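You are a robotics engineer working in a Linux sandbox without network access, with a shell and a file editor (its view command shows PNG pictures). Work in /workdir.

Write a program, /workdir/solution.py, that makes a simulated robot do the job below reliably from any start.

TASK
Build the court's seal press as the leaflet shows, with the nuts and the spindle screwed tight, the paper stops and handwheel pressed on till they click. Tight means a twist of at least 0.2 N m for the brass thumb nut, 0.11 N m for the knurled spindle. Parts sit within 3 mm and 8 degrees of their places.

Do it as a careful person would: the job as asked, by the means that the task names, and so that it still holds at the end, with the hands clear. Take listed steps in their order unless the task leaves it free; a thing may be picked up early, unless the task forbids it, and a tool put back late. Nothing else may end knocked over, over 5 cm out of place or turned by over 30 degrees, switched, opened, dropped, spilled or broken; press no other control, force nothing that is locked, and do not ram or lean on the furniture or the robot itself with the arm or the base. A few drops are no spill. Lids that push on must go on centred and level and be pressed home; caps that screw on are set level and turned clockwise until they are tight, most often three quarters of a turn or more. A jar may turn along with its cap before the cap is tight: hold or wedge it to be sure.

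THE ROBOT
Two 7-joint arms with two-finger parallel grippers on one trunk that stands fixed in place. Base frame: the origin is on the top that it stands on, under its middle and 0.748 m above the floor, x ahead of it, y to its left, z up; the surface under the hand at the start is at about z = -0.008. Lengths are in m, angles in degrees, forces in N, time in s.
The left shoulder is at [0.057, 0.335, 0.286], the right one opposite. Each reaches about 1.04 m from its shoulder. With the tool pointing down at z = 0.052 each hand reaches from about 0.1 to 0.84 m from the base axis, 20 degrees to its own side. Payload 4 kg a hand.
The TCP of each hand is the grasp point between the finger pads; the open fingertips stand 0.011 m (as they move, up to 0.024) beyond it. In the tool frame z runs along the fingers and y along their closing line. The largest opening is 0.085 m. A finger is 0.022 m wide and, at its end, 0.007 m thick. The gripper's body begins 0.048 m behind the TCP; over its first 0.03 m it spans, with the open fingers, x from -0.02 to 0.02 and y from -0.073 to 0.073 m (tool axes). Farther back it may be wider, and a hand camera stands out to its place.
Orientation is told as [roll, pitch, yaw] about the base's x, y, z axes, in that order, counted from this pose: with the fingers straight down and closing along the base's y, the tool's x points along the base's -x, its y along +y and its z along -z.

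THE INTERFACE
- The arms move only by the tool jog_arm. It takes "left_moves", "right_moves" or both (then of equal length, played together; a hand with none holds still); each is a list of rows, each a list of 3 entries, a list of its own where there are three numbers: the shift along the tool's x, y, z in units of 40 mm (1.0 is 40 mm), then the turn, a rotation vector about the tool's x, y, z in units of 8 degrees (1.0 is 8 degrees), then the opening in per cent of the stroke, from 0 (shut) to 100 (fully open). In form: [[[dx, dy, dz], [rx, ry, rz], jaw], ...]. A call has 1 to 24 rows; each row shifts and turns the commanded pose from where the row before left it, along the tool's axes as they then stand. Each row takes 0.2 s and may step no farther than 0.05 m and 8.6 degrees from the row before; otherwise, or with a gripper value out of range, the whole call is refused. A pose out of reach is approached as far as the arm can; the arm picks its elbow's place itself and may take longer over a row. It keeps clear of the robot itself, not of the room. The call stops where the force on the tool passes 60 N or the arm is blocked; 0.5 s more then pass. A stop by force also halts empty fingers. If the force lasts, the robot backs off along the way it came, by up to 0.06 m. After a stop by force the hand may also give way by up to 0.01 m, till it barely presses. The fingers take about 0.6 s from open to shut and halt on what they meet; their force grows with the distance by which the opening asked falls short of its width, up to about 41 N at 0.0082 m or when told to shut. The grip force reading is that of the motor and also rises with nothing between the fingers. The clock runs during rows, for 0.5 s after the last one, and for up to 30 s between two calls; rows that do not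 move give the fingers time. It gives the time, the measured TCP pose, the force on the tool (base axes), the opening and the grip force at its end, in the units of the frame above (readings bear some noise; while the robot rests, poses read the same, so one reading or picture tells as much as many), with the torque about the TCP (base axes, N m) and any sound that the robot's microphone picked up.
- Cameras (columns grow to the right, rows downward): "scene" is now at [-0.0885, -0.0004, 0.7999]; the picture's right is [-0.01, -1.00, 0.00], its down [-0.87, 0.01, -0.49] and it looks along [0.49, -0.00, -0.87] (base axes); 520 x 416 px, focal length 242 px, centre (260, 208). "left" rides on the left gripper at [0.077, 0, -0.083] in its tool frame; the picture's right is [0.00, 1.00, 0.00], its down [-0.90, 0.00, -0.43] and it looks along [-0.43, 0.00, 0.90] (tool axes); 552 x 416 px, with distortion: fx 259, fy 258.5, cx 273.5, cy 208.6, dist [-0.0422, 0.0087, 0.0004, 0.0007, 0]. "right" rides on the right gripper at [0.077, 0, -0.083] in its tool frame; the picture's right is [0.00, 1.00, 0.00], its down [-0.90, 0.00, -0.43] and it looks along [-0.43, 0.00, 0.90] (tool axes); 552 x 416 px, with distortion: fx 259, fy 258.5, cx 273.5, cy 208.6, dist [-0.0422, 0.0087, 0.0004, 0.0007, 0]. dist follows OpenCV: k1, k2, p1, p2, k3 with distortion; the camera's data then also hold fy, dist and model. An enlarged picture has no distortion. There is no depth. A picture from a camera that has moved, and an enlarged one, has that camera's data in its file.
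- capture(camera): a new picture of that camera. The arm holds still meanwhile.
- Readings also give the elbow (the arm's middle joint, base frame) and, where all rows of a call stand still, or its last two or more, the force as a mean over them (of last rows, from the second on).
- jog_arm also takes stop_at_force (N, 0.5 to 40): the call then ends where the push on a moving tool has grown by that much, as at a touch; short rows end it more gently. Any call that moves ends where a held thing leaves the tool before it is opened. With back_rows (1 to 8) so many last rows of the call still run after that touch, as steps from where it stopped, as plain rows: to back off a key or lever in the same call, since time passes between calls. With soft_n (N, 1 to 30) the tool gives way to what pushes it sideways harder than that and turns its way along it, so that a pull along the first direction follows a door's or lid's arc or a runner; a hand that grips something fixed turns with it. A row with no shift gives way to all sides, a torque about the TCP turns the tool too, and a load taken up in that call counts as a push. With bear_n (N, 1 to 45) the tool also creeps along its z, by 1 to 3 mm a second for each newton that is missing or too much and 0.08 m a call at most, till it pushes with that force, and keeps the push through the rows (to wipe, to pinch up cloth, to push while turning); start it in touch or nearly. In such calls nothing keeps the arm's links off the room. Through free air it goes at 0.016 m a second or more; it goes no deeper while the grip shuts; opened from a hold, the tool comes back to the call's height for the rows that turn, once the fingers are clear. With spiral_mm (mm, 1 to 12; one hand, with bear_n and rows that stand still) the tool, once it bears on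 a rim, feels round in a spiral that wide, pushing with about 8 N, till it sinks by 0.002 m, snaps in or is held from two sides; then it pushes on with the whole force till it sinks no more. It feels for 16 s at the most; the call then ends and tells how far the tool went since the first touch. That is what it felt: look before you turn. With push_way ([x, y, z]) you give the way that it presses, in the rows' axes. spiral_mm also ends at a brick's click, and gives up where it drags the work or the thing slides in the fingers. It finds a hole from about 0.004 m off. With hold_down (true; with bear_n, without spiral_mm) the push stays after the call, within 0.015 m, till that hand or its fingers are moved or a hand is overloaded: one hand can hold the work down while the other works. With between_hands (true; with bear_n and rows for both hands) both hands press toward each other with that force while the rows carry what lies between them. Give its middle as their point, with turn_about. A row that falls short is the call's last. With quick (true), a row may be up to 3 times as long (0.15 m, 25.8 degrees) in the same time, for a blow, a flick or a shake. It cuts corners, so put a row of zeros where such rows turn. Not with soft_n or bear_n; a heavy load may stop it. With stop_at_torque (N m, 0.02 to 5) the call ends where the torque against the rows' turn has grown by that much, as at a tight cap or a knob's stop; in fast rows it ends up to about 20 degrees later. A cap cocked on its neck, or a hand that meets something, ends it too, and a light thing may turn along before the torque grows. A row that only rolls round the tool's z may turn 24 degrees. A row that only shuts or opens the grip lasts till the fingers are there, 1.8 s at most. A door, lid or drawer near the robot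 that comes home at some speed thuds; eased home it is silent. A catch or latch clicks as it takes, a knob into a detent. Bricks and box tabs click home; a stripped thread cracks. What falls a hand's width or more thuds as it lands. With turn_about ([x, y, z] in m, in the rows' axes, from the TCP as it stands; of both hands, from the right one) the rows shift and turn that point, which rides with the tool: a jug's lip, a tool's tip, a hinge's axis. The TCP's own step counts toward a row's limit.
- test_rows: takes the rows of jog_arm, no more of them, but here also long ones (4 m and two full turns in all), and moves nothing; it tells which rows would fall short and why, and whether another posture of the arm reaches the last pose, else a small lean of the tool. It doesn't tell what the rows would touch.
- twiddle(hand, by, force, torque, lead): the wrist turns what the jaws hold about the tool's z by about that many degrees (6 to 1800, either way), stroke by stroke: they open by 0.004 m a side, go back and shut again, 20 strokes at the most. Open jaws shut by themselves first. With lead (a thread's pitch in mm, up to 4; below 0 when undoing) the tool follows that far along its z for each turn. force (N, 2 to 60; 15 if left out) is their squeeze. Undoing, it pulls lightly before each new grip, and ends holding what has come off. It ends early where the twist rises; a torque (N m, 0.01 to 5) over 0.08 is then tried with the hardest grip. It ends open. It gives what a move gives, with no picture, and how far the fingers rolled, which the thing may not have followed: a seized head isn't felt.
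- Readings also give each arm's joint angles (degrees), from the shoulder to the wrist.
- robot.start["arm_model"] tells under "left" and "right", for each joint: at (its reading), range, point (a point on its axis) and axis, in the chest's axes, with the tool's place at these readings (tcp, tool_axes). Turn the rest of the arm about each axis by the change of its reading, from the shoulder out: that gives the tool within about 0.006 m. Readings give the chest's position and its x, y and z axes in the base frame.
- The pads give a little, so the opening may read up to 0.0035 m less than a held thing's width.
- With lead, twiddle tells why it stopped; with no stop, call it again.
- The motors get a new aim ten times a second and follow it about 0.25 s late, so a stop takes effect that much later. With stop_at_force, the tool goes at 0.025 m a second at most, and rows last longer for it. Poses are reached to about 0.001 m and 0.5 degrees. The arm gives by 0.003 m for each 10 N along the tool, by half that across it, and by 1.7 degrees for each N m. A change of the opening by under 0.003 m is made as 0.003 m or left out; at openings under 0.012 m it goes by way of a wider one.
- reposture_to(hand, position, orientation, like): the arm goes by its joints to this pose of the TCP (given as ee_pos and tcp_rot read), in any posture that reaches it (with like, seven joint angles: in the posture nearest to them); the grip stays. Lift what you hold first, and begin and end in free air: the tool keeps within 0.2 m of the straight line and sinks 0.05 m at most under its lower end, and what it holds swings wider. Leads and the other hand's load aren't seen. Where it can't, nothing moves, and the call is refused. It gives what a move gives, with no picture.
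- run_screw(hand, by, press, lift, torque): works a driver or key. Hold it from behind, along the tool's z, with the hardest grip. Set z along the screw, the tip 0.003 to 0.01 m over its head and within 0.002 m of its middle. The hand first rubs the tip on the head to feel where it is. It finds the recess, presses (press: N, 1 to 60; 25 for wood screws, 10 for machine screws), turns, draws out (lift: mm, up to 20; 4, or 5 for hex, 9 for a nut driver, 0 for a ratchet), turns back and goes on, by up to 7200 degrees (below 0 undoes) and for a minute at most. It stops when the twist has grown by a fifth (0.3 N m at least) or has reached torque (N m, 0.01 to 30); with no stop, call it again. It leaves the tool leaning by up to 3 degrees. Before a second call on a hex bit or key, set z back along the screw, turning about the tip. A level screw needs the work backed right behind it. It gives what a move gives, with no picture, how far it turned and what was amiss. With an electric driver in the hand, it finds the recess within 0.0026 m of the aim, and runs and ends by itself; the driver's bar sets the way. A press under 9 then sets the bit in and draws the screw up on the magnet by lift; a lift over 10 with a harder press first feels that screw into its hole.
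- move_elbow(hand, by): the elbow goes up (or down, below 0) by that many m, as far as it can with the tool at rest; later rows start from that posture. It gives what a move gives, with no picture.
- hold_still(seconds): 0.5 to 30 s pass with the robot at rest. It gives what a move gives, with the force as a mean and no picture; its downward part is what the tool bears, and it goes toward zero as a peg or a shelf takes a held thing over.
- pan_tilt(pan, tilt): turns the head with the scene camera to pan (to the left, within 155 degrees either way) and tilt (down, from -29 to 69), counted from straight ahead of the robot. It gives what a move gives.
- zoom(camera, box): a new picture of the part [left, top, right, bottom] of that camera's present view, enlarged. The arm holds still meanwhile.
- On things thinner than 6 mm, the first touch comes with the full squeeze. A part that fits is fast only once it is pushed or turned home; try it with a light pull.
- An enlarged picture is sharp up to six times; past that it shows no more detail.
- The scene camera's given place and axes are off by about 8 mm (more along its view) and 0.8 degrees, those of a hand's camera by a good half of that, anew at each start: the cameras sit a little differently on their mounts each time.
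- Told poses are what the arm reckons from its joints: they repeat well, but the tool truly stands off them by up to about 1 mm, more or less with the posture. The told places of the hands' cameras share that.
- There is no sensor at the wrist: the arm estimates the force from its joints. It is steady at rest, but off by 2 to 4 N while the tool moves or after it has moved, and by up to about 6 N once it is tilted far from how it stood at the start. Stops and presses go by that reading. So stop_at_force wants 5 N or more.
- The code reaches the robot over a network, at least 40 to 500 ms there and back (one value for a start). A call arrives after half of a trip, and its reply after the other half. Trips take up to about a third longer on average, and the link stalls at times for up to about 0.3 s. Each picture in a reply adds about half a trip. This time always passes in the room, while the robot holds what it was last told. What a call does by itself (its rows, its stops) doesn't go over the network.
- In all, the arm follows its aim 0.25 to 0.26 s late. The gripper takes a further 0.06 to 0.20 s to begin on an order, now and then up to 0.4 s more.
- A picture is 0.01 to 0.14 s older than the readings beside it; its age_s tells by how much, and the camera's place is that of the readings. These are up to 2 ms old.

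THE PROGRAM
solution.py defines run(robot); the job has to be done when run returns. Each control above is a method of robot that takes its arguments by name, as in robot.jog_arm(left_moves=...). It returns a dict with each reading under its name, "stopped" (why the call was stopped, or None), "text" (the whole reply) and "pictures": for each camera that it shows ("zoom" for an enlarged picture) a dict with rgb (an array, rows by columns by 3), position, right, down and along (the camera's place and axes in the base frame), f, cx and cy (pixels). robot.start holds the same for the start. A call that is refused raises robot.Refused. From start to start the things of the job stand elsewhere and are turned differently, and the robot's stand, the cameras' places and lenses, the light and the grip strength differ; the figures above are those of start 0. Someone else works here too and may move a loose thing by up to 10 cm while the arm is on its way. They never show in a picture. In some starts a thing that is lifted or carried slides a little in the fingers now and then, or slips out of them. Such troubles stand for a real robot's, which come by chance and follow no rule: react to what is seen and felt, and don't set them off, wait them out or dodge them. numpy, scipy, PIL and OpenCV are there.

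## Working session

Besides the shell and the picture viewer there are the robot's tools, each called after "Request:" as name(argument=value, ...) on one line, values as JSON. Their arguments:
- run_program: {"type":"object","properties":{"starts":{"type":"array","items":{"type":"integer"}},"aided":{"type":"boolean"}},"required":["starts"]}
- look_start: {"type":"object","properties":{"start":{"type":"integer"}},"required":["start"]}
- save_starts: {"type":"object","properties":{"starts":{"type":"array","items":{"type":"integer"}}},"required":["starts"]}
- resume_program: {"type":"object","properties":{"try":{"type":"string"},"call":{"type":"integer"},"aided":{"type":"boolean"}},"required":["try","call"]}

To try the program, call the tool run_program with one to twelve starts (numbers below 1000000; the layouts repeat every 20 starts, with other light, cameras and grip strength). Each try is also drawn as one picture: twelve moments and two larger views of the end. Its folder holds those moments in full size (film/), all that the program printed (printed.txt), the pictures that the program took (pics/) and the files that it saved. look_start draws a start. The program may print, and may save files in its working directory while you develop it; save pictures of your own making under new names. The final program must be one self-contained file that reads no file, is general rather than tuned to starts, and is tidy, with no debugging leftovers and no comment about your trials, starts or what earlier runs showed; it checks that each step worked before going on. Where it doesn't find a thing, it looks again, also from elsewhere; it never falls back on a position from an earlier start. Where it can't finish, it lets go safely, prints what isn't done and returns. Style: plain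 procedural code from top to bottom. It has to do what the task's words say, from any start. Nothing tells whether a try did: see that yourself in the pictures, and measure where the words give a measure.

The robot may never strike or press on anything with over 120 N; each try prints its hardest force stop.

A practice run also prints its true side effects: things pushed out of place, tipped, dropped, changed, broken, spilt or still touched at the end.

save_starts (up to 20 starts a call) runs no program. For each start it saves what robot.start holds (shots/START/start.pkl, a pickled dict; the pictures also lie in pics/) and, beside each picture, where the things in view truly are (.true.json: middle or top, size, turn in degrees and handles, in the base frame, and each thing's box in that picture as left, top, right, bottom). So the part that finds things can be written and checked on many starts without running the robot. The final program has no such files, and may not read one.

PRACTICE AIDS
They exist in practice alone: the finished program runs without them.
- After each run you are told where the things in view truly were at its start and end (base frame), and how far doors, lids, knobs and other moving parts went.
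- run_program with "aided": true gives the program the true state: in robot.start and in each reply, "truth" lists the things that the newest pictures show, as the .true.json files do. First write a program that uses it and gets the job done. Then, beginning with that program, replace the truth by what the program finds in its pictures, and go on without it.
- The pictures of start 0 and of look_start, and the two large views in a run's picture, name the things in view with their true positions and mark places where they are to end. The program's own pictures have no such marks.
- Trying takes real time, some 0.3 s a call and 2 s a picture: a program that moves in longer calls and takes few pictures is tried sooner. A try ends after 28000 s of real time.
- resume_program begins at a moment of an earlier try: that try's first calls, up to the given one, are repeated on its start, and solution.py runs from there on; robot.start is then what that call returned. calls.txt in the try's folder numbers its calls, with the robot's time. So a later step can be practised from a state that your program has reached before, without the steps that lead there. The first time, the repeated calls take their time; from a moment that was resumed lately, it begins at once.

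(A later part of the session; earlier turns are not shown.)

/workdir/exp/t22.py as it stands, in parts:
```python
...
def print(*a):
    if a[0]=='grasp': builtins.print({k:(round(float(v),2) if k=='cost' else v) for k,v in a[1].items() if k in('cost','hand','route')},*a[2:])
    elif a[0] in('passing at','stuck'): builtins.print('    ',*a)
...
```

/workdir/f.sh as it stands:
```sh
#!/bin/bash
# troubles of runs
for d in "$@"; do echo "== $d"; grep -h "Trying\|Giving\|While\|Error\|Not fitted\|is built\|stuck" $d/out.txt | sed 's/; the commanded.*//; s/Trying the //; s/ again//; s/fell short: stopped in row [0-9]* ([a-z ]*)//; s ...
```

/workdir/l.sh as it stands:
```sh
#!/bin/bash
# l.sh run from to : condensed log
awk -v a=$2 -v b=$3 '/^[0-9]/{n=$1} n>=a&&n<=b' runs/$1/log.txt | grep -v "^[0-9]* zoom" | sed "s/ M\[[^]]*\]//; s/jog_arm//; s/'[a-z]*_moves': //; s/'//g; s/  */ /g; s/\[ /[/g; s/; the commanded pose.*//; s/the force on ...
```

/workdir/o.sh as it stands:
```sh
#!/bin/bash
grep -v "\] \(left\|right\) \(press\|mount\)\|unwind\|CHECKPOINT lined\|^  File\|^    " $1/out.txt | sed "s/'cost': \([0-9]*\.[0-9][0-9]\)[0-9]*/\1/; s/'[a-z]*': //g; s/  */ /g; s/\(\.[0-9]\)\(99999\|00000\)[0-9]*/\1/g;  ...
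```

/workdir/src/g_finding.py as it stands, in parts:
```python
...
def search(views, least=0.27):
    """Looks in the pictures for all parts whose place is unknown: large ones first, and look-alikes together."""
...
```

```bash
cd /workdir; ./f.sh runs/024*; grep -c "leant on" runs/024*/log.txt | grep -v ":0"; python exp/drift.py 024 | tail -12; cat runs/024*/log.txt | grep -o ">> .*" | tr '/' '\n' | sed 's/^[> ]*//; s/[-0-9.]\+/N/g' | cut -c1-150 | sort | uniq -c | sort -rn | head -40; tail -n 5 runs/024_start64/printed.txt
```

```text
== runs/024_start60
[600 1611s] The seal press is built.
== runs/024_start62
[78 167s] paper stop: stopped in row 5 (left hand): the held thing left the tool
[96 197s] paper stop: stopped in row 5 (left hand): the held thing left the tool
[400 688s] brass pillar: the fingers met something on their way to the brass pillar.
[418 714s] brass pillar: stopped in row 3 (right hand): the held thing left the tool
[512 875s] thumb nut: stopped in row 5 (left hand): the held thing left the tool
[591 1159s] thumb nut: stopped in row 4 (right hand): the held thing left the tool
[755 1757s] The seal press is built.
== runs/024_start64
[619 1845s] The seal press is built.
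== runs/024_start65
[651 1582s] The seal press is built.
== runs/024_start66
[119 234s] paper stop: stopped in row 6 (right hand): the held thing left the tool
[345 618s] guide bar: stopped in row 4 (left hand): the held thing left the tool
[424 743s] brass pillar: stopped in row 5 (right hand): the held thing left the tool
[691 1669s] The seal press is built.
== runs/024_start69
[205 391s] seal die: stopped in row 5 (left hand): the held thing left the tool
[660 1664s] The seal press is built.
== runs/024_start70
[650 1644s] The seal press is built.
== runs/024_start73
[334 610s] brass pillar: stopped in row 13 (right hand): the held thing left the tool
[620 1613s] The seal press is built.
== runs/024_start74
[56 120s] paper stop: the paper stop has moved.
[351 599s] brass pillar: stopped in row 6 (right hand): the held thing left the tool
[399 708s] brass pillar: the brass pillar does not go down.
[506 868s] thumb nut: stopped in row 5 (left hand): the held thing left the tool
[587 1151s] thumb nut: stopped in row 7 (left hand): the held thing left the tool
[738 1715s] The seal press is built.
== runs/024_start75
[417 736s] thumb nut: stopped in row 6 (right hand): the held thing left the tool
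[610 1531s] The seal press is built.
== runs/024_start78
[349 588s] brass pillar: the brass pillar has moved.
[636 1517s] The seal press is built.
== runs/024_start79
[608 1603s] The seal press is built.
start70 445 l [507. 148.  83.] [434. 181.  83.] sw 1.0 51.0 [118.  44.  39. 151. -39.  57.] [-37  65 -58  98  12  57 104]
2248
all 2248 [ 6. 17. 33. 51.] [ 4. 15. 45. 54.]
tilt<30,bend>45,roll<130 588 [ 6.  19.3 31.  40. ] [ 6. 14. 20. 21.]
tilt>30 494 [ 6. 17. 27. 51.] [ 4.  12.7 25.  50. ]
bend<45 1234 [ 6.   15.   26.67 51.  ] [ 3.   14.   45.67 53.  ]
roll>130 174 [ 9. 33. 39. 51.] [20.5 45.7 53.  54. ]
    111 fingers rolled: N 
     93 right hand out of reach, approached as far as the arm can: row N
     84 left hand out of reach, approached as far as the arm can: row N
     75 strokes: N
     70 stopped in row N (left hand): the force on the tool changed by as much as was asked; the commanded pose now lies on the row's line, as far along as th
     64 stopped in row N (right hand): the force on the tool changed by as much as was asked; the commanded pose now lies on the row's line, as far along as t
     37 heard: snap 
     36 strokes: N 
     36 stopped: the twist at the wrist rose to the torque asked for
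     15 the right tool went since the first touch: [N, N, N] 
     15 stopped in row N (right hand): it sank and bears again, or is held from two sides; the commanded pose is now the measured one
      9 the left tool went since the first touch: [N, N, N] 
      9 stopped in row N (left hand): it sank and bears again, or is held from two sides; the commanded pose is now the measured one
      7 stopped in row N (right hand): the held thing left the tool; the commanded pose is now the measured one
      7 stopped in row N (left hand): the held thing left the tool; the commanded pose is now the measured one
      4 the right tool went since the first touch: [N, N, N]
      1 the left tool went since the first touch: [N, N, N]
      1 heard: thud 
      1 heard: pop
```

```bash
cd /workdir && grep -h "out of reach" runs/024*/log.txt | awk '{print $3}' | sort | uniq -c; grep -n "heard: pop" runs/024*/log.txt | cut -c1-60; for d in runs/024*; do awk -v d=${d#runs/} '/CHECKPOINT/{p=$3" "$4} /spiral_mm/{match($0,/first touch: \[[^]]*\]/); print d,$1,p,substr($0,RSTART+13,RLENGTH-13)}' $d/log.txt; done; ./l.sh 024_start74 388 402 200
```

```text
    177 move_elbow
runs/024_start75/log.txt:119:84 t=174.3 jog_arm {'right_move
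024_start60 136 paper stop [-0.0011, 0.0004, -0.0095]
024_start60 582 handwheel  [-0.0006, -0.0006, 0.0002]
024_start62 137 paper stop [-0.0005, -0.0002, -0.0091]
024_start62 291 black pillar [-0.0012, -0.0005, -0.0798]
024_start62 350 guide bar [0.0002, 0.0016, -0.0425]
024_start64 323 guide bar [0.0005, -0.0015, -0.0004]
024_start65 81 paper stop [-0.0004, -0.0004, -0.0091]
024_start65 334 guide bar [0.0004, 0.0006, -0.0002]
024_start65 453 bridge  [-0.0015, -0.0006, -0.0105]
024_start66 83 paper stop [-0.0006, -0.001, -0.0094]
024_start66 494 bridge  [-0.0008, 0.0003, -0.0063]
024_start69 391 brass pillar [-0.0003, -0.0011, -0.0441]
024_start69 450 bridge  [-0.001, -0.0008, -0.0003]
024_start70 84 paper stop [0.0002, -0.0001, -0.0045]
024_start70 315 guide bar [0.0008, 0.0009, -0.0424]
024_start70 420 bridge  [-0.0005, -0.0017, -0.0089]
024_start73 253 black pillar [-0.0013, -0.0016, 0.0002]
024_start73 604 handwheel  [-0.0007, 0.0004, -0.0001]
024_start74 98 paper stop [-0.0002, 0.0001, -0.0051]
024_start74 395 brass pillar [0.0006, -0.0012, 0.0001]
024_start74 397 brass pillar [-0.0018, -0.0003, 0.0]
024_start74 399 brass pillar [0.0014, -0.0005, 0.0]
024_start75 82 paper stop [0.0, 0.0, -0.0053]
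024_start75 594 handwheel  [-0.0008, -0.0007, 0.0001]
024_start78 85 paper stop [-0.0001, -0.0001, -0.005]
024_start78 142 paper stop [0.0002, 0.0003, -0.0054]
024_start78 301 guide bar [0.0, 0.0015, -0.0425]
024_start78 622 handwheel  [-0.0005, -0.0012, 0.0001]
024_start79 301 guide bar [-0.0002, 0.0012, -0.0423]
388 t=667.3 {9} | r [361.1 113.9 159.6] [-19.0 -16.5 140.1] F[0.3 2.3 -0.1] o=18.5 sw=5 q=[40 29 -8 104 -25 31 -70] e=[221 -202 653]
389 t=670.9 {15} | r [320.7 62.3 179.6] [-0.1 -0.4 -128.2] F[0.9 2.0 -0.3] o=18.5 sw=11 q=[44 31 -19 92 11 60 -14] e=[218 -187 648]
390 t=672.3 {4} | r [320.9 61.9 158.6] [-0.1 -0.4 -128.2] F[2.5 -0.8 0.6] o=18.5 sw=11 q=[44 32 -19 94 12 56 -15] e=[224 -179 643]
 # press right 0.76 [0.06 -0.41 -0.19 0. 0. 0.1 ]
 # hold 0.79 [-0.07 -0.01 -0.14 0.02 -0.7 0. ] o 18.5 TRUE err [-0.7 -0.3 0.3] tilt 0
393 t=674.7 {5} | r [320.6 61.5 146.7] [0.0 0.3 -128.2] F[3.4 0.6 -0.7] o=18.5 sw=11 q=[44 33 -18 95 12 54 -15] e=[226 -177 641]
394 t=679.0 {18 stop_at_force: 9} | r [320.2 62.2 101.4] [0.0 0.3 -128.2] F[1.2 1.6 2.3] o=18.5 sw=11 q=[45 37 -17 98 14 47 -17] e=[240 -156 624] >> row18: FORCE
 # slid 3.39 [1.2 1.6 2.3] False
395 t=688.4 {10 bear_n: 12 spiral_mm: 3} | r [321.1 61. 101.6] [-0.3 0.9 -128.2] F[1.1 -0.3 1.7] o=18.5 sw=11 q=[45 36 -17 99 14 46 -16] e=[240 -159 626] >> the right tool went since the first touch: 
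396 t=689.9 {3 stop_at_force: 9} | r [321.2 61.3 101.5] [-0.3 0.9 -128.2] F[1.1 -0.6 1.1] o=18.5 sw=11 q=[45 36 -17 99 14 46 -16] e=[240 -159 626] >> row3: FORCE
 # slid 3.49 [1.1 -0.6 1.1] False
397 t=697.7 {10 bear_n: 12 spiral_mm: 3} | r [319.5 61.2 101.3] [0.1 2.4 -128.8] F[1.4 -0.7 1.8] o=18.5 sw=11 q=[46 35 -16 101 14 43 -18] e=[233 -161 630] >> the right tool went since the first touch:
398 t=698.9 {2 stop_at_force: 9} | r [319.5 61.3 101.3] [0.1 2.4 -128.7] F[0.8 -0.2 1.4] o=18.5 sw=10 q=[46 35 -16 101 14 43 -18] e=[233 -160 630] >> row2: FORCE
 # slid 3.3 [0.8 -0.2 1.4] False
399 t=707.6 {10 bear_n: 12 spiral_mm: 3} | r [320.9 60.9 101.4] [-0.5 2.5 -128.2] F[0.4 -1.5 2.2] o=18.5 sw=11 q=[45 36 -17 101 14 43 -17] e=[236 -163 630] >> the right tool went since the first touch
400 t=709.7 {8} | r [320.1 62.5 179. ] [-0.1 -0.1 -128.3] F[-0.1 1.2 -1.1] o=18.5 sw=11 q=[44 31 -19 92 11 59 -14] e=[217 -187 649]
 # set down [0.01 0.01 -1. 398.81 -172.5 37.92] lean 0
401 t=716.2 {20} | r [399.1 -172.1 98.7] [0.1 0.4 -139.8] F[1.6 0.6 1.3] o=18.5 sw=7 q=[15 27 -13 117 10 36 5] e=[247 -286 660]
402 t=717.8 {5} | r [398.7 -172.5 52.2] [0.1 0.3 -139.8] F[1.2 0.1 0.5] o=18.5 sw=7 q=[17 33 -11 120 13 28 3] e=[282 -269 638]
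```

```bash
cd /workdir && ./o.sh runs/024_start74 | awk -F'[[ ]' '$2>=300 && $2<=480' | grep -v "survey\|short\|last look\|press " | cut -c1-150; ./l.sh 024_start75 78 96 260; ls runs/024_start74/k03[3-9]*a.jpg runs/024_start74/k04[0-3]*a.jpg | xargs -n1 basename | tr '\n' ' '
```

```text
[302 526s] slid -0.81 [0.4 0. 8.1] False
[306 531s] seat black pillar 0.88 0.66 [0.55 0.38 0.96 0. 0.07 0. ] TRUE err [0.2 -0.1 0.1] tilt 0
[306 531s] CHECKPOINT guide bar
[317 544s] inspect left guide bar 0.74 lean 1.7 moved [0.54 0.49 0.67] settle [0. 0. 0.57] TRUE err [-0.2 0.8 -0.3] tilt 0
[317 544s] grasp {0.67, 'left', 'ready', 23.7, 35.7} [0. 0. -1. 0. -0. 21.17] tilt 0
[324 556s] hold 0.65 [-0.37 -0.06 -0.2 -0. 0.19 -0.2 ] o 23.9 TRUE err [0.1 -0.6 0.3] tilt 0
[328 561s] hold 0.69 [-0.35 -0. 0.72 0. -0.28 -0.06] o 23.9 TRUE err [0.1 -0. -0.7] tilt 0
[330 568s] slid 0.78 [-1.2 2.9 6.5] False
[334 572s] seat guide bar 0.69 0.63 [0.07 0.35 -0.22 0.17 -0.03 0.55] TRUE err [-0.8 0.9 -1.2] tilt 0
[334 572s] CHECKPOINT brass pillar
[345 588s] inspect right brass pillar 0.57 lean 0.5 moved [-0.25 -0.16 1.35] settle [0. 0. 1.36] TRUE err [-0.1 -0.7 0.3] tilt 0
[345 588s] grasp {0.56, 'right', 'ready', 19.8, 31.8} [0. 0. -1. 0. 0. 22.23] tilt 0
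[351 599s] Trying the brass pillar again: stopped in row 6 (right hand): the held thing left the tool; the commanded pose is now the measured one.
[363 617s] inspect left brass pillar 0.61 lean 90.1 moved [1.29 0.36 0.51] settle [0. 0. 0.51] TRUE err [-0.1 0.7 0.4] tilt 90
[363 617s] grasp {1.63, 'left', 'pass on', 19.8, 31.8} [-0.99 -0. 0.13 -11. 0. 20.82] tilt 8
[370 631s] hold 0.69 [-0.54 -0.12 0.22 0.01 0.4 0.08] o 18.5 TRUE err [-0.1 0.3 0. ] tilt 90
[370 631s] passing at [-0. -0.87 -0.5 380. 180. 130. ] [0. 0.61 -0.79] 0.43
[375 644s] hold 0.76 [-0.06 0.03 -0.13 0.01 -0.96 0.09] o 18.5 TRUE err [0.1 0.2 -0.1] tilt 38
[379 651s] passing 0.81 [-0. 0. 0.6 0.03 0.44 0.24] o 18.5 TRUE err [0. -0.2 -0.2] tilt 38
[387 664s] hold 0.75 [-0.23 -0.06 -0.68 -0.03 0.3 0. ] o 18.5 TRUE err [-0.4 -0.7 0. ] tilt 38
[392 672s] hold 0.79 [-0.07 -0.01 -0.14 0.02 -0.7 0. ] o 18.5 TRUE err [-0.7 -0.3 0.3] tilt 0
[394 679s] slid 3.39 [1.2 1.6 2.3] False
[396 690s] slid 3.49 [1.1 -0.6 1.1] False
[398 699s] slid 3.3 [0.8 -0.2 1.4] False
[399 708s] Trying the brass pillar again: the brass pillar does not go down.
[400 710s] set down [0.01 0.01 -1. 398.81 -172.5 37.92] lean 0
[416 736s] inspect right brass pillar 0.57 lean 0.4 moved [0.22 0.08 0.74] settle [0. 0. 0.94] TRUE err [-0.3 0.3 -0.3] tilt 0
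[416 736s] grasp {0.12, 'right', 'ready', 19.8, 31.8} [0. 0. -1. 0. 0. 22.23] tilt 0
[423 748s] hold 0.71 [-0.11 -0.09 0.42 0. 0.3 -0. ] o 18.7 TRUE err [-0.9 -0.3 -0.7] tilt 0
[427 755s] hold 0.77 [0.16 0.01 -0.33 0.01 -0.62 0. ] o 18.7 TRUE err [-0.7 0.2 -0.7] tilt 0
[429 762s] slid 0.64 [1. 0. 2.9] False
[433 766s] seat brass pillar 0.89 0.74 [0.33 0.11 1. 0.02 0.07 0. ] TRUE err [-0.2 -0.3 -0.3] tilt 0
[433 766s] CHECKPOINT brass pillar
[444 780s] inspect right brass pillar 0.58 lean 0.2 moved [-0.56 0. -3.92] settle [0. 0. 1.38] TRUE err [-0.5 0.3 0. ] tilt 0
[444 780s] grasp {0.32, 'right', 'ready', 19.8, 31.8} [-0. -0. -1. 0. 0. 22.23] tilt 0
[451 793s] hold 0.72 [-0.11 -0.06 0.39 0.05 0.43 -0. ] o 18.7 TRUE err [-0.9 -0.1 -0.3] tilt 0
[455 797s] hold 0.73 [0.06 0.01 -0.16 0.08 -0.51 0. ] o 18.7 TRUE err [-0.4 -0.9 -0.8] tilt 1
[457 804s] slid 0.12 [-0.7 -1. 7.7] False
[461 808s] seat brass pillar 0.87 0.71 [0.24 0.43 0.57 0.01 0.05 0. ] TRUE err [-0.1 -0.2 -0.2] tilt 0
[461 808s] CHECKPOINT bridge
[472 820s] inspect right bridge 0.53 lean 0.4 moved [0.4 0.09 0.53] settle [0. 0. 0.34] TRUE err [-0.7 0.3 0.1] tilt 0
[472 820s] grasp {0.40, 'right', 'ready', 29.4, 41.4} [0. 0. -1. 0. 0. 18.83] tilt 0
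[479 830s] hold 0.74 [-0.04 -0.08 -0.18 -0.01 0.86 -0.01] o 29.9 TRUE err [0.2 -0. 0.3] tilt 0
 # press right 0.66 [-0.32 -0.22 -0.02 0. 0. 0.05]
 # hold 0.53 [0.04 -0. 0.57 -0.02 -1.61 -0. ] o 12.9 TRUE err [-0.9 0.2 -2. ] tilt 1
80 t=166.2 {5} | r [376.4 -33.9 61.1] [0.0 1.6 -179.4] F[1.4 2.7 -3.2] o=12.9 sw=-14 q=[61 37 25 110 -24 37 -21] e=[190 -108 619]
81 t=167.9 {4 stop_at_force: 9} | r [376.5 -33.5 55.8] [0.0 1.6 -179.4] F[0.8 1.9 -2.7] o=12.9 sw=-14 q=[61 38 25 110 -24 36 -21] e=[193 -106 616] >> row4: FORCE
 # slid 5.88 [0.8 1.9 -2.7] False
82 t=170.9 {10 bear_n: 12 spiral_mm: 3} | r [376.3 -33.2 46.6] [0.0 1.6 -179.4] F[0.7 0.2 -2.2] o=12.9 sw=-14 q=[60 39 24 110 -25 35 -20] e=[198 -102 612] >> the right tool went since the first touch: [0.0 0.0 -0.0053] / heard: snap / row10: it sank and bears 
83 t=172.7 {2 stop_at_force: 9} | r [376.2 -33.4 52.3] [0.0 1.6 -179.4] F[-0.5 -0.2 -3.0] o=12.9 sw=-14 q=[60 38 24 110 -24 36 -20] e=[195 -105 615]
 # slid 2.38 [-0.5 -0.2 -3. ] True
84 t=174.3 {1} | r [376.3 -33.1 53.8] [0.0 1.6 -179.4] F[-1.3 -0.7 -0.7] o=12.9 sw=-14 q=[60 38 24 110 -24 36 -21] e=[194 -105 615] >> heard: pop
85 t=175.3 {1} | r [375.3 -34. 52.2] [0.0 1.6 -179.4] F[-0.7 0.2 -3.2] o=21.5 sw=-14 q=[60 38 24 110 -24 35 -21] e=[195 -105 615]
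86 t=177.0 {5} | r [376.6 -34.2 92.3] [-0.2 0.1 -179.3] F[0.2 -0.2 -2.9] o=21.5 sw=-14 q=[61 34 26 107 -21 43 -22] e=[182 -124 632]
 # seat paper stop 0.62 0.44 [-0.69 0.02 4.93 -0.21 -1.17 0. ] TRUE err [-1.2 -0.6 -2.4] tilt 0
88 t=178.5 {1} | r [376.6 -34.3 92. ] [-0.1 0.1 -179.3] F[0.2 -0.3 -2.9] o=0.0 sw=-14 q=[61 34 26 107 -21 43 -22] e=[182 -124 632]
89 t=180.2 {5} | r [377.1 -34.4 106.9] [-0.1 0.1 -179.3] F[0.2 0.3 -2.9] o=0.0 sw=-14 q=[61 33 27 106 -20 45 -23] e=[176 -131 638]
90 t=181.9 {5} | r [375.9 -33.6 66.6] [0.0 0.0 -179.3] F[0.0 0.0 -2.9] o=0.0 sw=-14 q=[60 37 24 108 -23 40 -21] e=[195 -113 620]
91 t=182.7 {1} | r [376. -33.4 66.8] [0.0 0.0 -179.3] F[-0.1 0.1 -3.0] o=0.0 sw=-14 q=[60 37 24 108 -23 40 -21] e=[195 -113 620]
92 t=185.9 {24 stop_at_force: 20} | r [376.5 -33.4 58.8] [0.0 -0.1 -179.3] F[-1.4 -0.4 -2.2] o=0.0 sw=-14 q=[59 38 23 108 -23 38 -21] e=[199 -110 616] >> heard: snap / row13: FORCE
 # pushed 20 [-0.03 0.15 -8.07] [-1.4 -0.4 -2.2] True
93 t=187.8 {6} | r [376.4 -33.7 107.6] [0.0 0.0 -179.3] F[-0.4 0.8 -1.6] o=0.0 sw=-13 q=[61 33 26 106 -19 46 -24] e=[177 -133 639]
94 t=189.4 {1} | r [376.3 -33.7 107.3] [0.0 0.0 -179.3] F[-0.5 0.7 -1.3] o=85.0 sw=-14 q=[61 33 26 106 -19 46 -24] e=[177 -132 639]
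 # seat paper stop 0.59 0.46 [-0.03 0.01 -0.7 -0.42 -0.33 0. ] TRUE err [-0.6 -0.6 -1. ] tilt 0
 # CHECKPOINT paper stop
96 t=193.5 {15} | r [450.5 -384.9 399.1] [0.2 0.0 -150.1] F[1.1 1.2 -2.5] o=85.0 sw=-11 q=[22 12 40 78 -8 92 46] e=[147 -302 697]
k0334a.jpg k0345a.jpg k0348a.jpg k0363a.jpg k0366a.jpg k0370a.jpg k0375a.jpg k0379a.jpg k0387a.jpg k0391a.jpg k0392a.jpg k0416a.jpg k0419a.jpg k0423a.jpg k0426a.jpg k0427a.jpg k0433a.jpg 
```

```bash
cd /workdir && ./l.sh 024_start74 403 405 200; python exp/stats.py 024 slid seatz hold; ./l.sh 024_start62 394 402 200
```

```text
403 t=720.0 {8 stop_at_force: 7} | r [399.2 -172.6 43.1] [0.1 0.3 -139.8] F[-0.2 0.4 1.5] o=18.5 sw=7 q=[17 34 -10 120 13 26 3] e=[288 -265 633] >> row8: FORCE
404 t=721.0 {1} | r [399.3 -172.6 43. ] [0.1 0.3 -140.3] F[0.4 0.1 1.4] o=27.3 sw=7 q=[17 34 -10 120 13 26 2] e=[288 -264 633]
405 t=722.7 {6} | r [398.3 -172.5 98.1] [0.0 0.7 -140.2] F[2.1 0.6 1.0] o=27.3 sw=7 q=[15 27 -13 118 10 35 5] e=[246 -287 661]
slid: paps 33 -1.9/-1.4/3.1/6.6/7.3; coud 12 -0.47/-0.21/0.14/0.52/1.8; sead 12 -1.4/-1.2/-0.63/-0.1/0.57; blap 26 -0.81/-0.38/0.22/1.4/89; guib 18 -0.3/-0.25/0.74/43/43; brap 28 -0.51/-0.08/0.32/3.3/45; brib 16 -0.82/-0.26/0.62/11/11; thun 24 -1.3/-0.89/-0.54/-0.08/0.1; spis 12 -1.1/-1/-0.72/-0.4/2; hanh 16 0.28/0.69/1.1/4.5/4.9; 
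seatz: paps 24 0.37/1.1/3.9/4.9/4.9; coud 12 -0.31/-0.28/0.04/0.25/0.38; sead 12 -0.79/-0.63/0.18/0.64/0.79; blap 24 -0.21/0.12/0.54/0.99/1.6; guib 12 -0.72/-0.61/-0.22/0.26/0.36; brap 24 0.09/0.26/0.76/1/1.2; brib 12 -0.08/0.05/0.82/1.3/1.7; thun 24 -0.6/8.4/8.8/9.3/9.5; spis 12 9.5/9.5/9.7/10/10; hanh 12 0.41/0.53/1.2/1.4/1.8; 
hold: paps 100 0.41/0.49/0.56/0.62/0.73; coud 25 0.67/0.69/0.74/0.79/0.8; sead 24 0.63/0.64/0.69/0.74/0.77; blap 68 0.51/0.56/0.63/0.72/0.75; guib 24 0.57/0.67/0.7/0.72/0.75; brap 67 0.51/0.68/0.73/0.77/0.81; brib 24 0.59/0.62/0.69/0.74/0.76; thun 57 0.55/0.62/0.65/0.7/0.72; spis 51 0.46/0.51/0.62/0.7/0.75; hanh 24 0.4/0.42/0.47/0.51/0.54; 
394 t=677.2 {24} | r [473. -343.1 113.2] [0.1 0.0 80.1] F[-0.2 0.2 -0.9] o=84.8 sw=-29 q=[33 36 52 110 -37 52 -62] e=[278 -198 621]
395 t=679.5 move_elbow {by: 0.3} | r [473.2 -343. 113.5] [0.0 0.0 80.2] F[-0.4 0.8 -0.5] o=84.8 sw=-5 q=[6 29 11 109 -8 43 -90] e=[263 -314 654] >> right hand out of reach approached as far as the arm
 # inspect right brass pillar 0.46 lean 89.9 moved [0.64 -0.87 -0.47] settle [0. 0. 0.06] TRUE err [0.8 0.7 0.9] tilt 90
 # grasp {cost: 1.6471739698606507 hand: right route: pass on width: 19.8 wide: 31.8} [1. 0. -0. 9. 0. 21.47] tilt 0
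397 t=684.9 {17} | r [465.7 -341.5 80. ] [0.1 -0.1 173.8] F[-1.3 0.4 -0.2] o=31.1 sw=7 q=[-10 32 -11 112 10 37 -14] e=[281 -374 641]
398 t=686.3 {4} | r [465.4 -340.2 50.6] [0.1 -0.1 173.8] F[-0.7 1.2 1.2] o=31.1 sw=7 q=[-9 36 -10 113 11 32 -15] e=[303 -373 627]
 # last look 0.49 [-0.4 0.15 0.02 0. 0.01 -0.47]
400 t=688.2 {6 stop_at_force: 10} | r [466. -341.1 27.1] [0.0 0.0 173.8] F[-0.2 -0.5 6.2] o=31.1 sw=6 q=[-8 39 -9 114 12 28 -16] e=[321 -372 613]
401 t=690.0 {6} | r [466.5 -341. 80.1] [0.1 -0.1 173.8] F[-0.9 0.9 -1.4] o=31.1 sw=7 q=[-9 32 -11 112 10 37 -14] e=[281 -372 641]
402 t=693.0 {12} | r [449.3 -384.4 400.1] [0.2 -0.1 -150.1] F[-0.4 -1.3 -0.4] o=31.1 sw=6 q=[-23 12 -20 77 4 92 34] e=[135 -369 698]
```

```bash
cd /workdir && grep -o "^[0-9]* t=[0-9.]*\|heard: [a-z ,]*" -n runs/023_start42/log.txt runs/023_start49/log.txt | grep -B1 heard | grep -v "^--" | paste - - | sed 's/runs[^ ]*log.txt:[0-9]*:heard/heard/' ; grep -l "heard.*pop" runs/*/log.txt; grep -h "pushed" runs/024*/out.txt | awk '{print $4, $NF}' | sort | uniq -c; grep -ih "hardest\|force" runs/024*/printed.txt | head; cat runs/024_start60/printed.txt | head -5; grep -h "stops so far" -r runs/024_start60/*.txt | head -2
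```

```text
runs/023_start42/log.txt:132:95 t=200.7	heard: snap
runs/023_start42/log.txt:188:137 t=271.6	heard: snap 
runs/023_start42/log.txt:733:533 t=1103.9	heard: thud 
runs/023_start42/log.txt:962:701 t=1706.5	heard: snap 
runs/023_start49/log.txt:132:95 t=206.6	heard: snap 
runs/023_start49/log.txt:200:143 t=295.7	heard: snap 
runs/023_start49/log.txt:858:623 t=1607.4	heard: snap 
runs/024_start75/log.txt
     19 20 False
     17 20 True
     12 32 False
      7 32 True
     17 40 False
      4 40 True
```

```bash
cd /workdir && ./l.sh 024_start60 576 600 230; ./l.sh 024_start60 133 148 230
```

```text
576 t=1560.7 {18} | r [333.4 17.3 183.4] [-0.2 -1.8 -128.1] F[0.9 -1.6 -0.8] o=53.8 sw=3 q=[49 27 -4 96 2 59 -1] e=[188 -192 662]
577 t=1562.2 {4} | r [333. 16.8 161.9] [-0.2 -1.8 -128.1] F[1.7 -1.2 1.5] o=53.8 sw=3 q=[49 28 -4 98 2 56 -2] e=[195 -185 657]
 # press right 0.74 [0.12 -0.04 -0.15 -0. 0. -0.02]
 # hold 0.47 [-0.28 0.11 0.8 -0. -1.85 0. ] o 53.8 TRUE err [-0.3 0.1 0. ] tilt 2
580 t=1566.3 {5} | r [333. 16.2 152.3] [0.2 0.0 -128.2] F[0.4 -0.2 1.7] o=53.8 sw=3 q=[49 28 -4 101 2 51 -2] e=[193 -185 658]
581 t=1568.2 {4 stop_at_force: 9} | r [332.1 16.3 145.3] [-0.1 0.3 -128.2] F[1.0 0.8 2.2] o=53.8 sw=3 q=[49 28 -4 102 2 50 -2] e=[195 -184 657] >> row4: FORCE
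 # slid 4.53 [1. 0.8 2.2] False
582 t=1577.8 {10 bear_n: 12 spiral_mm: 3} | r [331.8 15.8 139.1] [0.4 1.0 -128.6] F[1.4 -0.6 1.5] o=53.8 sw=3 q=[49 28 -4 103 3 48 -3] e=[194 -182 656] >> the right tool went since the first touch: [-0.0006 -0.0006 0.0002] / row10
583 t=1578.8 {1 stop_at_force: 9} | r [331.5 15.9 141.8] [0.4 1.0 -128.6] F[1.3 0.0 -0.3] o=53.8 sw=3 q=[49 28 -4 103 3 48 -3] e=[193 -184 657]
 # slid 1.03 [1.3 0. -0.3] False
584 t=1579.8 {1} | r [331.5 15.7 141.8] [0.4 0.9 -128.6] F[1.5 0.1 -0.2] o=53.8 sw=3 q=[49 28 -4 103 3 48 -3] e=[193 -184 657]
585 t=1581.0 {1} | r [331.5 15.7 141.7] [0.4 0.9 -128.6] F[1.2 0.0 0.1] o=61.4 sw=3 q=[49 28 -4 103 3 48 -3] e=[193 -184 657]
586 t=1582.7 {5} | r [332.6 17.1 183. ] [-0.1 -1.6 -128.1] F[0.7 0.7 0.2] o=61.4 sw=3 q=[48 26 -5 97 2 59 -2] e=[188 -194 663]
 # seat handwheel 0.51 0.4 [-0.4 -0.55 1.81 1.06 -1.22 0. ] TRUE err [1.1 -0.2 1.3] tilt 0
588 t=1584.8 {1} | r [332.5 17.1 182.8] [-0.1 -1.6 -128.1] F[0.7 0.7 0.0] o=0.0 sw=3 q=[48 26 -5 97 2 59 -2] e=[188 -194 663]
589 t=1586.7 {5} | r [331.5 15.7 200.8] [0.0 0.0 -128.0] F[1.0 0.7 -0.6] o=0.0 sw=3 q=[48 24 -5 97 2 59 -2] e=[177 -207 671]
590 t=1588.5 {5} | r [331. 15.8 160.2] [0.0 0.0 -128.0] F[0.1 -1.9 1.3] o=0.0 sw=3 q=[48 27 -5 100 3 53 -2] e=[191 -191 661]
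591 t=1589.4 {1} | r [331.1 15.9 160.4] [0.0 0.0 -128.0] F[0.2 -2.0 1.2] o=0.0 sw=3 q=[48 27 -5 100 3 53 -2] e=[191 -191 661]
592 t=1592.5 {24 stop_at_force: 20} | r [332. 15.8 155.6] [0.0 0.2 -128.0] F[-0.3 -0.6 2.4] o=0.0 sw=3 q=[48 27 -5 101 3 52 -2] e=[193 -189 660] >> row12: FORCE
 # pushed 20 [0.1 0.14 -4.96] [-0.3 -0.6 2.4] False
593 t=1593.4 {1} | r [331.7 15.7 160.4] [0.2 -0.2 -128.0] F[0.1 -0.3 -0.6] o=0.0 sw=3 q=[48 27 -5 100 3 53 -2] e=[191 -190 660]
594 t=1597.2 {24 stop_at_force: 32} | r [331.5 15.5 155.6] [0.2 -0.3 -128.0] F[0.1 -1.4 1.4] o=0.0 sw=3 q=[48 28 -5 101 3 52 -3] e=[193 -188 659] >> row15: FORCE
 # pushed 32 [-0.4 -0.16 -4.96] [0.1 -1.4 1.4] False
595 t=1598.2 {1} | r [331.8 15.4 159.4] [0.0 0.2 -128.0] F[0.9 -0.6 -0.8] o=0.0 sw=3 q=[48 27 -5 101 3 52 -2] e=[191 -192 661]
596 t=1602.5 {24 stop_at_force: 40} | r [332.3 15.9 154.6] [0.0 0.1 -128.0] F[0.2 0.6 1.2] o=0.0 sw=3 q=[48 28 -5 101 3 52 -2] e=[194 -189 659] >> heard: snap / row18: FORCE
 # pushed 40 [0.4 0.24 -5.96] [0.2 0.6 1.2] True
597 t=1604.4 {6} | r [331.9 14.8 201.2] [0.0 0.2 -128.0] F[0.1 0.0 -0.8] o=0.0 sw=3 q=[48 24 -6 97 3 59 -2] e=[178 -209 671]
598 t=1606.2 {1} | r [331.7 14.8 200.9] [-0.4 0.0 -128.0] F[0.4 -0.1 -0.2] o=85.1 sw=3 q=[47 24 -6 97 2 59 -2] e=[179 -209 671]
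 # seat handwheel 0.53 0.38 [-0.2 -0.56 0.17 0.8 -0.56 -0. ] TRUE err [0.3 -0.2 0.7] tilt 0
600 t=1610.6 {15} | r [450.3 -385.5 399.6] [-0.3 -0.2 -149.9] F[0.2 0.4 0.1] o=85.1 sw=-4 q=[4 11 16 77 -3 92 42] e=[143 -330 698]
 # The seal press is built.
 # hold 0.56 [-0.01 -0.01 0.53 0. -0.99 0. ] o 12.8 TRUE err [-0.2 0.2 -0. ] tilt 1
134 t=275.0 {5} | l [368.2 -5.6 61.5] [0.3 1.1 81.6] F[1.0 0.4 -0.3] o=12.8 sw=14 q=[33 40 -20 103 19 39 35] e=[288 188 610]
135 t=276.7 {4 stop_at_force: 9} | l [368.5 -5.3 57.9] [0.3 1.1 81.6] F[0.5 -0.6 0.0] o=12.8 sw=14 q=[33 40 -20 103 19 39 35] e=[290 186 608] >> row4: FORCE
 # slid 7.28 [0.5 -0.6 0. ] False
136 t=283.0 {10 bear_n: 12 spiral_mm: 3} | l [367.6 -4.9 48.3] [-0.3 0.6 81.8] F[0.8 0.8 0.7] o=12.8 sw=13 q=[35 41 -19 104 20 37 33] e=[290 178 604] >> the left tool went since the first touch: [-0.0011 0.0004 -0.0095] / heard: s
137 t=284.1 {2 stop_at_force: 9} | l [367.5 -4.9 49.5] [-0.4 0.6 81.8] F[0.2 -0.5 0.0] o=12.8 sw=13 q=[35 41 -19 104 20 37 33] e=[289 179 605]
 # slid -1.12 [0.2 -0.5 0. ] True
138 t=285.1 {1} | l [367.5 -5. 49.9] [-0.3 0.6 81.8] F[-1.1 1.4 0.1] o=12.8 sw=13 q=[35 41 -19 104 20 38 33] e=[289 179 605]
139 t=286.2 {1} | l [367.6 -5. 50. ] [-0.3 0.6 81.8] F[-1.0 0.8 0.1] o=21.8 sw=13 q=[35 41 -19 104 20 38 33] e=[289 179 605]
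140 t=288.0 {5} | l [368.3 -5.6 92.9] [0.1 0.2 81.8] F[0.7 0.6 0.0] o=21.8 sw=14 q=[33 37 -21 101 18 45 35] e=[273 198 623]
 # seat paper stop 0.63 0.35 [-0.08 -0.4 2.49 0.91 -0.42 -0. ] TRUE err [-0. -0.8 1.3] tilt 1
142 t=289.8 {1} | l [368.3 -5.4 92.8] [0.1 0.2 81.8] F[0.7 0.5 0.1] o=0.0 sw=14 q=[33 37 -21 101 18 45 35] e=[273 198 623]
143 t=291.6 {5} | l [367.5 -6. 105.3] [0.1 0.2 81.8] F[0.1 0.4 0.0] o=0.0 sw=14 q=[33 36 -22 101 17 47 36] e=[268 203 629]
144 t=293.2 {4} | l [367.9 -5.9 65.3] [-0.2 0.0 81.8] F[0.1 1.1 0.1] o=0.0 sw=13 q=[34 40 -20 103 19 41 34] e=[283 184 611]
145 t=294.1 {1} | l [367.9 -5.9 65.3] [-0.2 0.0 81.8] F[0.0 1.1 0.1] o=0.0 sw=13 q=[34 40 -20 103 19 41 34] e=[283 184 611]
146 t=297.4 {24 stop_at_force: 20} | l [368.4 -7. 60. ] [-0.2 0.0 81.8] F[-0.3 1.9 2.1] o=0.0 sw=14 q=[35 40 -19 103 20 40 33] e=[286 181 608] >> row12: FORCE
 # pushed 20 [0.53 -1.01 -5.57] [-0.3 1.9 2.1] False
147 t=298.3 {1} | l [368.1 -5.1 65.3] [0.3 0.0 81.8] F[-0.1 -0.4 0.6] o=0.0 sw=14 q=[34 40 -20 102 19 41 34] e=[285 185 610]
148 t=302.2 {24 stop_at_force: 32} | l [367.7 -4.8 60.1] [0.3 0.0 81.8] F[-0.4 0.7 3.1] o=0.0 sw=14 q=[34 40 -20 103 19 40 34] e=[288 183 608] >> row16: FORCE
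 # pushed 32 [-0.17 1.19 -5.47] [-0.4 0.7 3.1] False
```

```bash
cd /workdir && cat > exp/touch.py <<'E'
import re,glob,sys,numpy as np
for f in sorted(glob.glob(f'runs/{sys.argv[1]}*/out.txt')):
    out=[];first=None;dz=None
    for l in open(f):
        m=re.search(r'seat (paper stop|handwheel) \S+ \S+ \[([^\]]*)\](?: TRUE err \[([^\]]*)\])?',l)
        if m:
            z=float(m.group(2).split()[2])
            if dz is None: first=z
            else: out.append(f"{m.group(1)[0]} touch {first+3+dz:5.1f} eye {z:5.1f} true {z-float(m.group(3).split()[2]) if m.group(3) else 0:5.1f} @{st}"); dz=None
        m=re.search(r'pushed (\d+) \[([^\]]*)\]',l)
        if m: dz=float(m.group(2).split()[2]); st=m.group(1)
    print(f[9:-8],' | '.join(out))
E
python exp/touch.py 024; grep -h -A1 "twist.*torque asked" runs/024*/out.txt | grep seat | awk '{gsub(/\[ /,"["); print $4, ($4=="thumb"?$10:$9)}' | sort | awk '{a[$1]=a[$1]" "$2} END{for(k in a) print k,a[k]}'
```

```text
start60 p touch   0.1 eye  -0.6 true   0.4 @20 | p touch  -0.2 eye   1.3 true   0.2 @40 | h touch  -1.1 eye   0.2 true  -0.5 @40
start62 p touch  -0.6 eye  -0.1 true  -0.1 @40 | p touch   0.1 eye   1.1 true   0.4 @20 | h touch  -1.6 eye  -0.1 true  -0.9 @32
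start64 p touch  -0.1 eye  -0.0 true   0.5 @20 | p touch  -0.0 eye  -0.4 true   1.0 @20 | h touch  -1.8 eye  -0.7 true  -1.2 @32
start65 p touch  -0.5 eye   0.3 true   0.3 @40 | p touch   0.4 eye  -0.7 true   1.0 @20 | h touch  -1.4 eye  -0.1 true  -1.1 @32
start66 p touch  -0.5 eye   1.0 true   0.7 @40 | p touch   0.1 eye  -0.1 true   0.9 @20 | h touch  -1.2 eye  -0.4 true  -0.2 @32
start69 p touch   0.7 eye  -0.9 true   0.8 @20 | p touch   0.4 eye  -0.6 true   0.7 @20 | h touch  -1.1 eye  -0.3 true  -0.5 @40
start70 p touch   0.4 eye  -0.1 true   0.7 @40 | p touch   0.7 eye  -0.4 true   0.5 @20 | h touch  -1.3 eye  -0.6 true  -0.8 @32
start73 p touch   0.2 eye   0.0 true   1.2 @20 | p touch   0.0 eye   1.0 true   0.7 @20 | h touch  -1.8 eye  -0.5 true  -1.3 @32
start74 p touch   0.0 eye  -0.7 true   0.8 @40 | p touch   0.2 eye  -0.5 true   0.9 @20 | h touch  -1.1 eye   0.1 true  -0.1 @40
start75 p touch  -0.1 eye  -0.7 true   0.3 @20 | p touch   0.5 eye   1.3 true   0.9 @20 | h touch  -1.4 eye  -0.3 true  -0.7 @32
start78 p touch  -0.1 eye   1.5 true   0.2 @40 | p touch  -0.7 eye  -0.7 true  -0.2 @40 | h touch  -2.0 eye   1.1 true  -1.3 @20
start79 p touch   0.1 eye  -0.7 true  -0.2 @20 | p touch  -0.7 eye  -0.7 true  -0.2 @20 | h touch  -1.7 eye  -0.3 true  -1.4 @40
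spindle  -0.29 -0.84 -1.01 0.05 0.25 0.33 0.61 0.69 0.69 0.73 0.92 1.11
thumb  -0.09 0.13 0.75 0.89 0.94 1. 1.01 1.08 1.12 1.19 1.28 1.29 1.31 1.31 1.34 1.4 1.42 1.43 1.44 1.47 1.65 1.86 1.91 2.13
```

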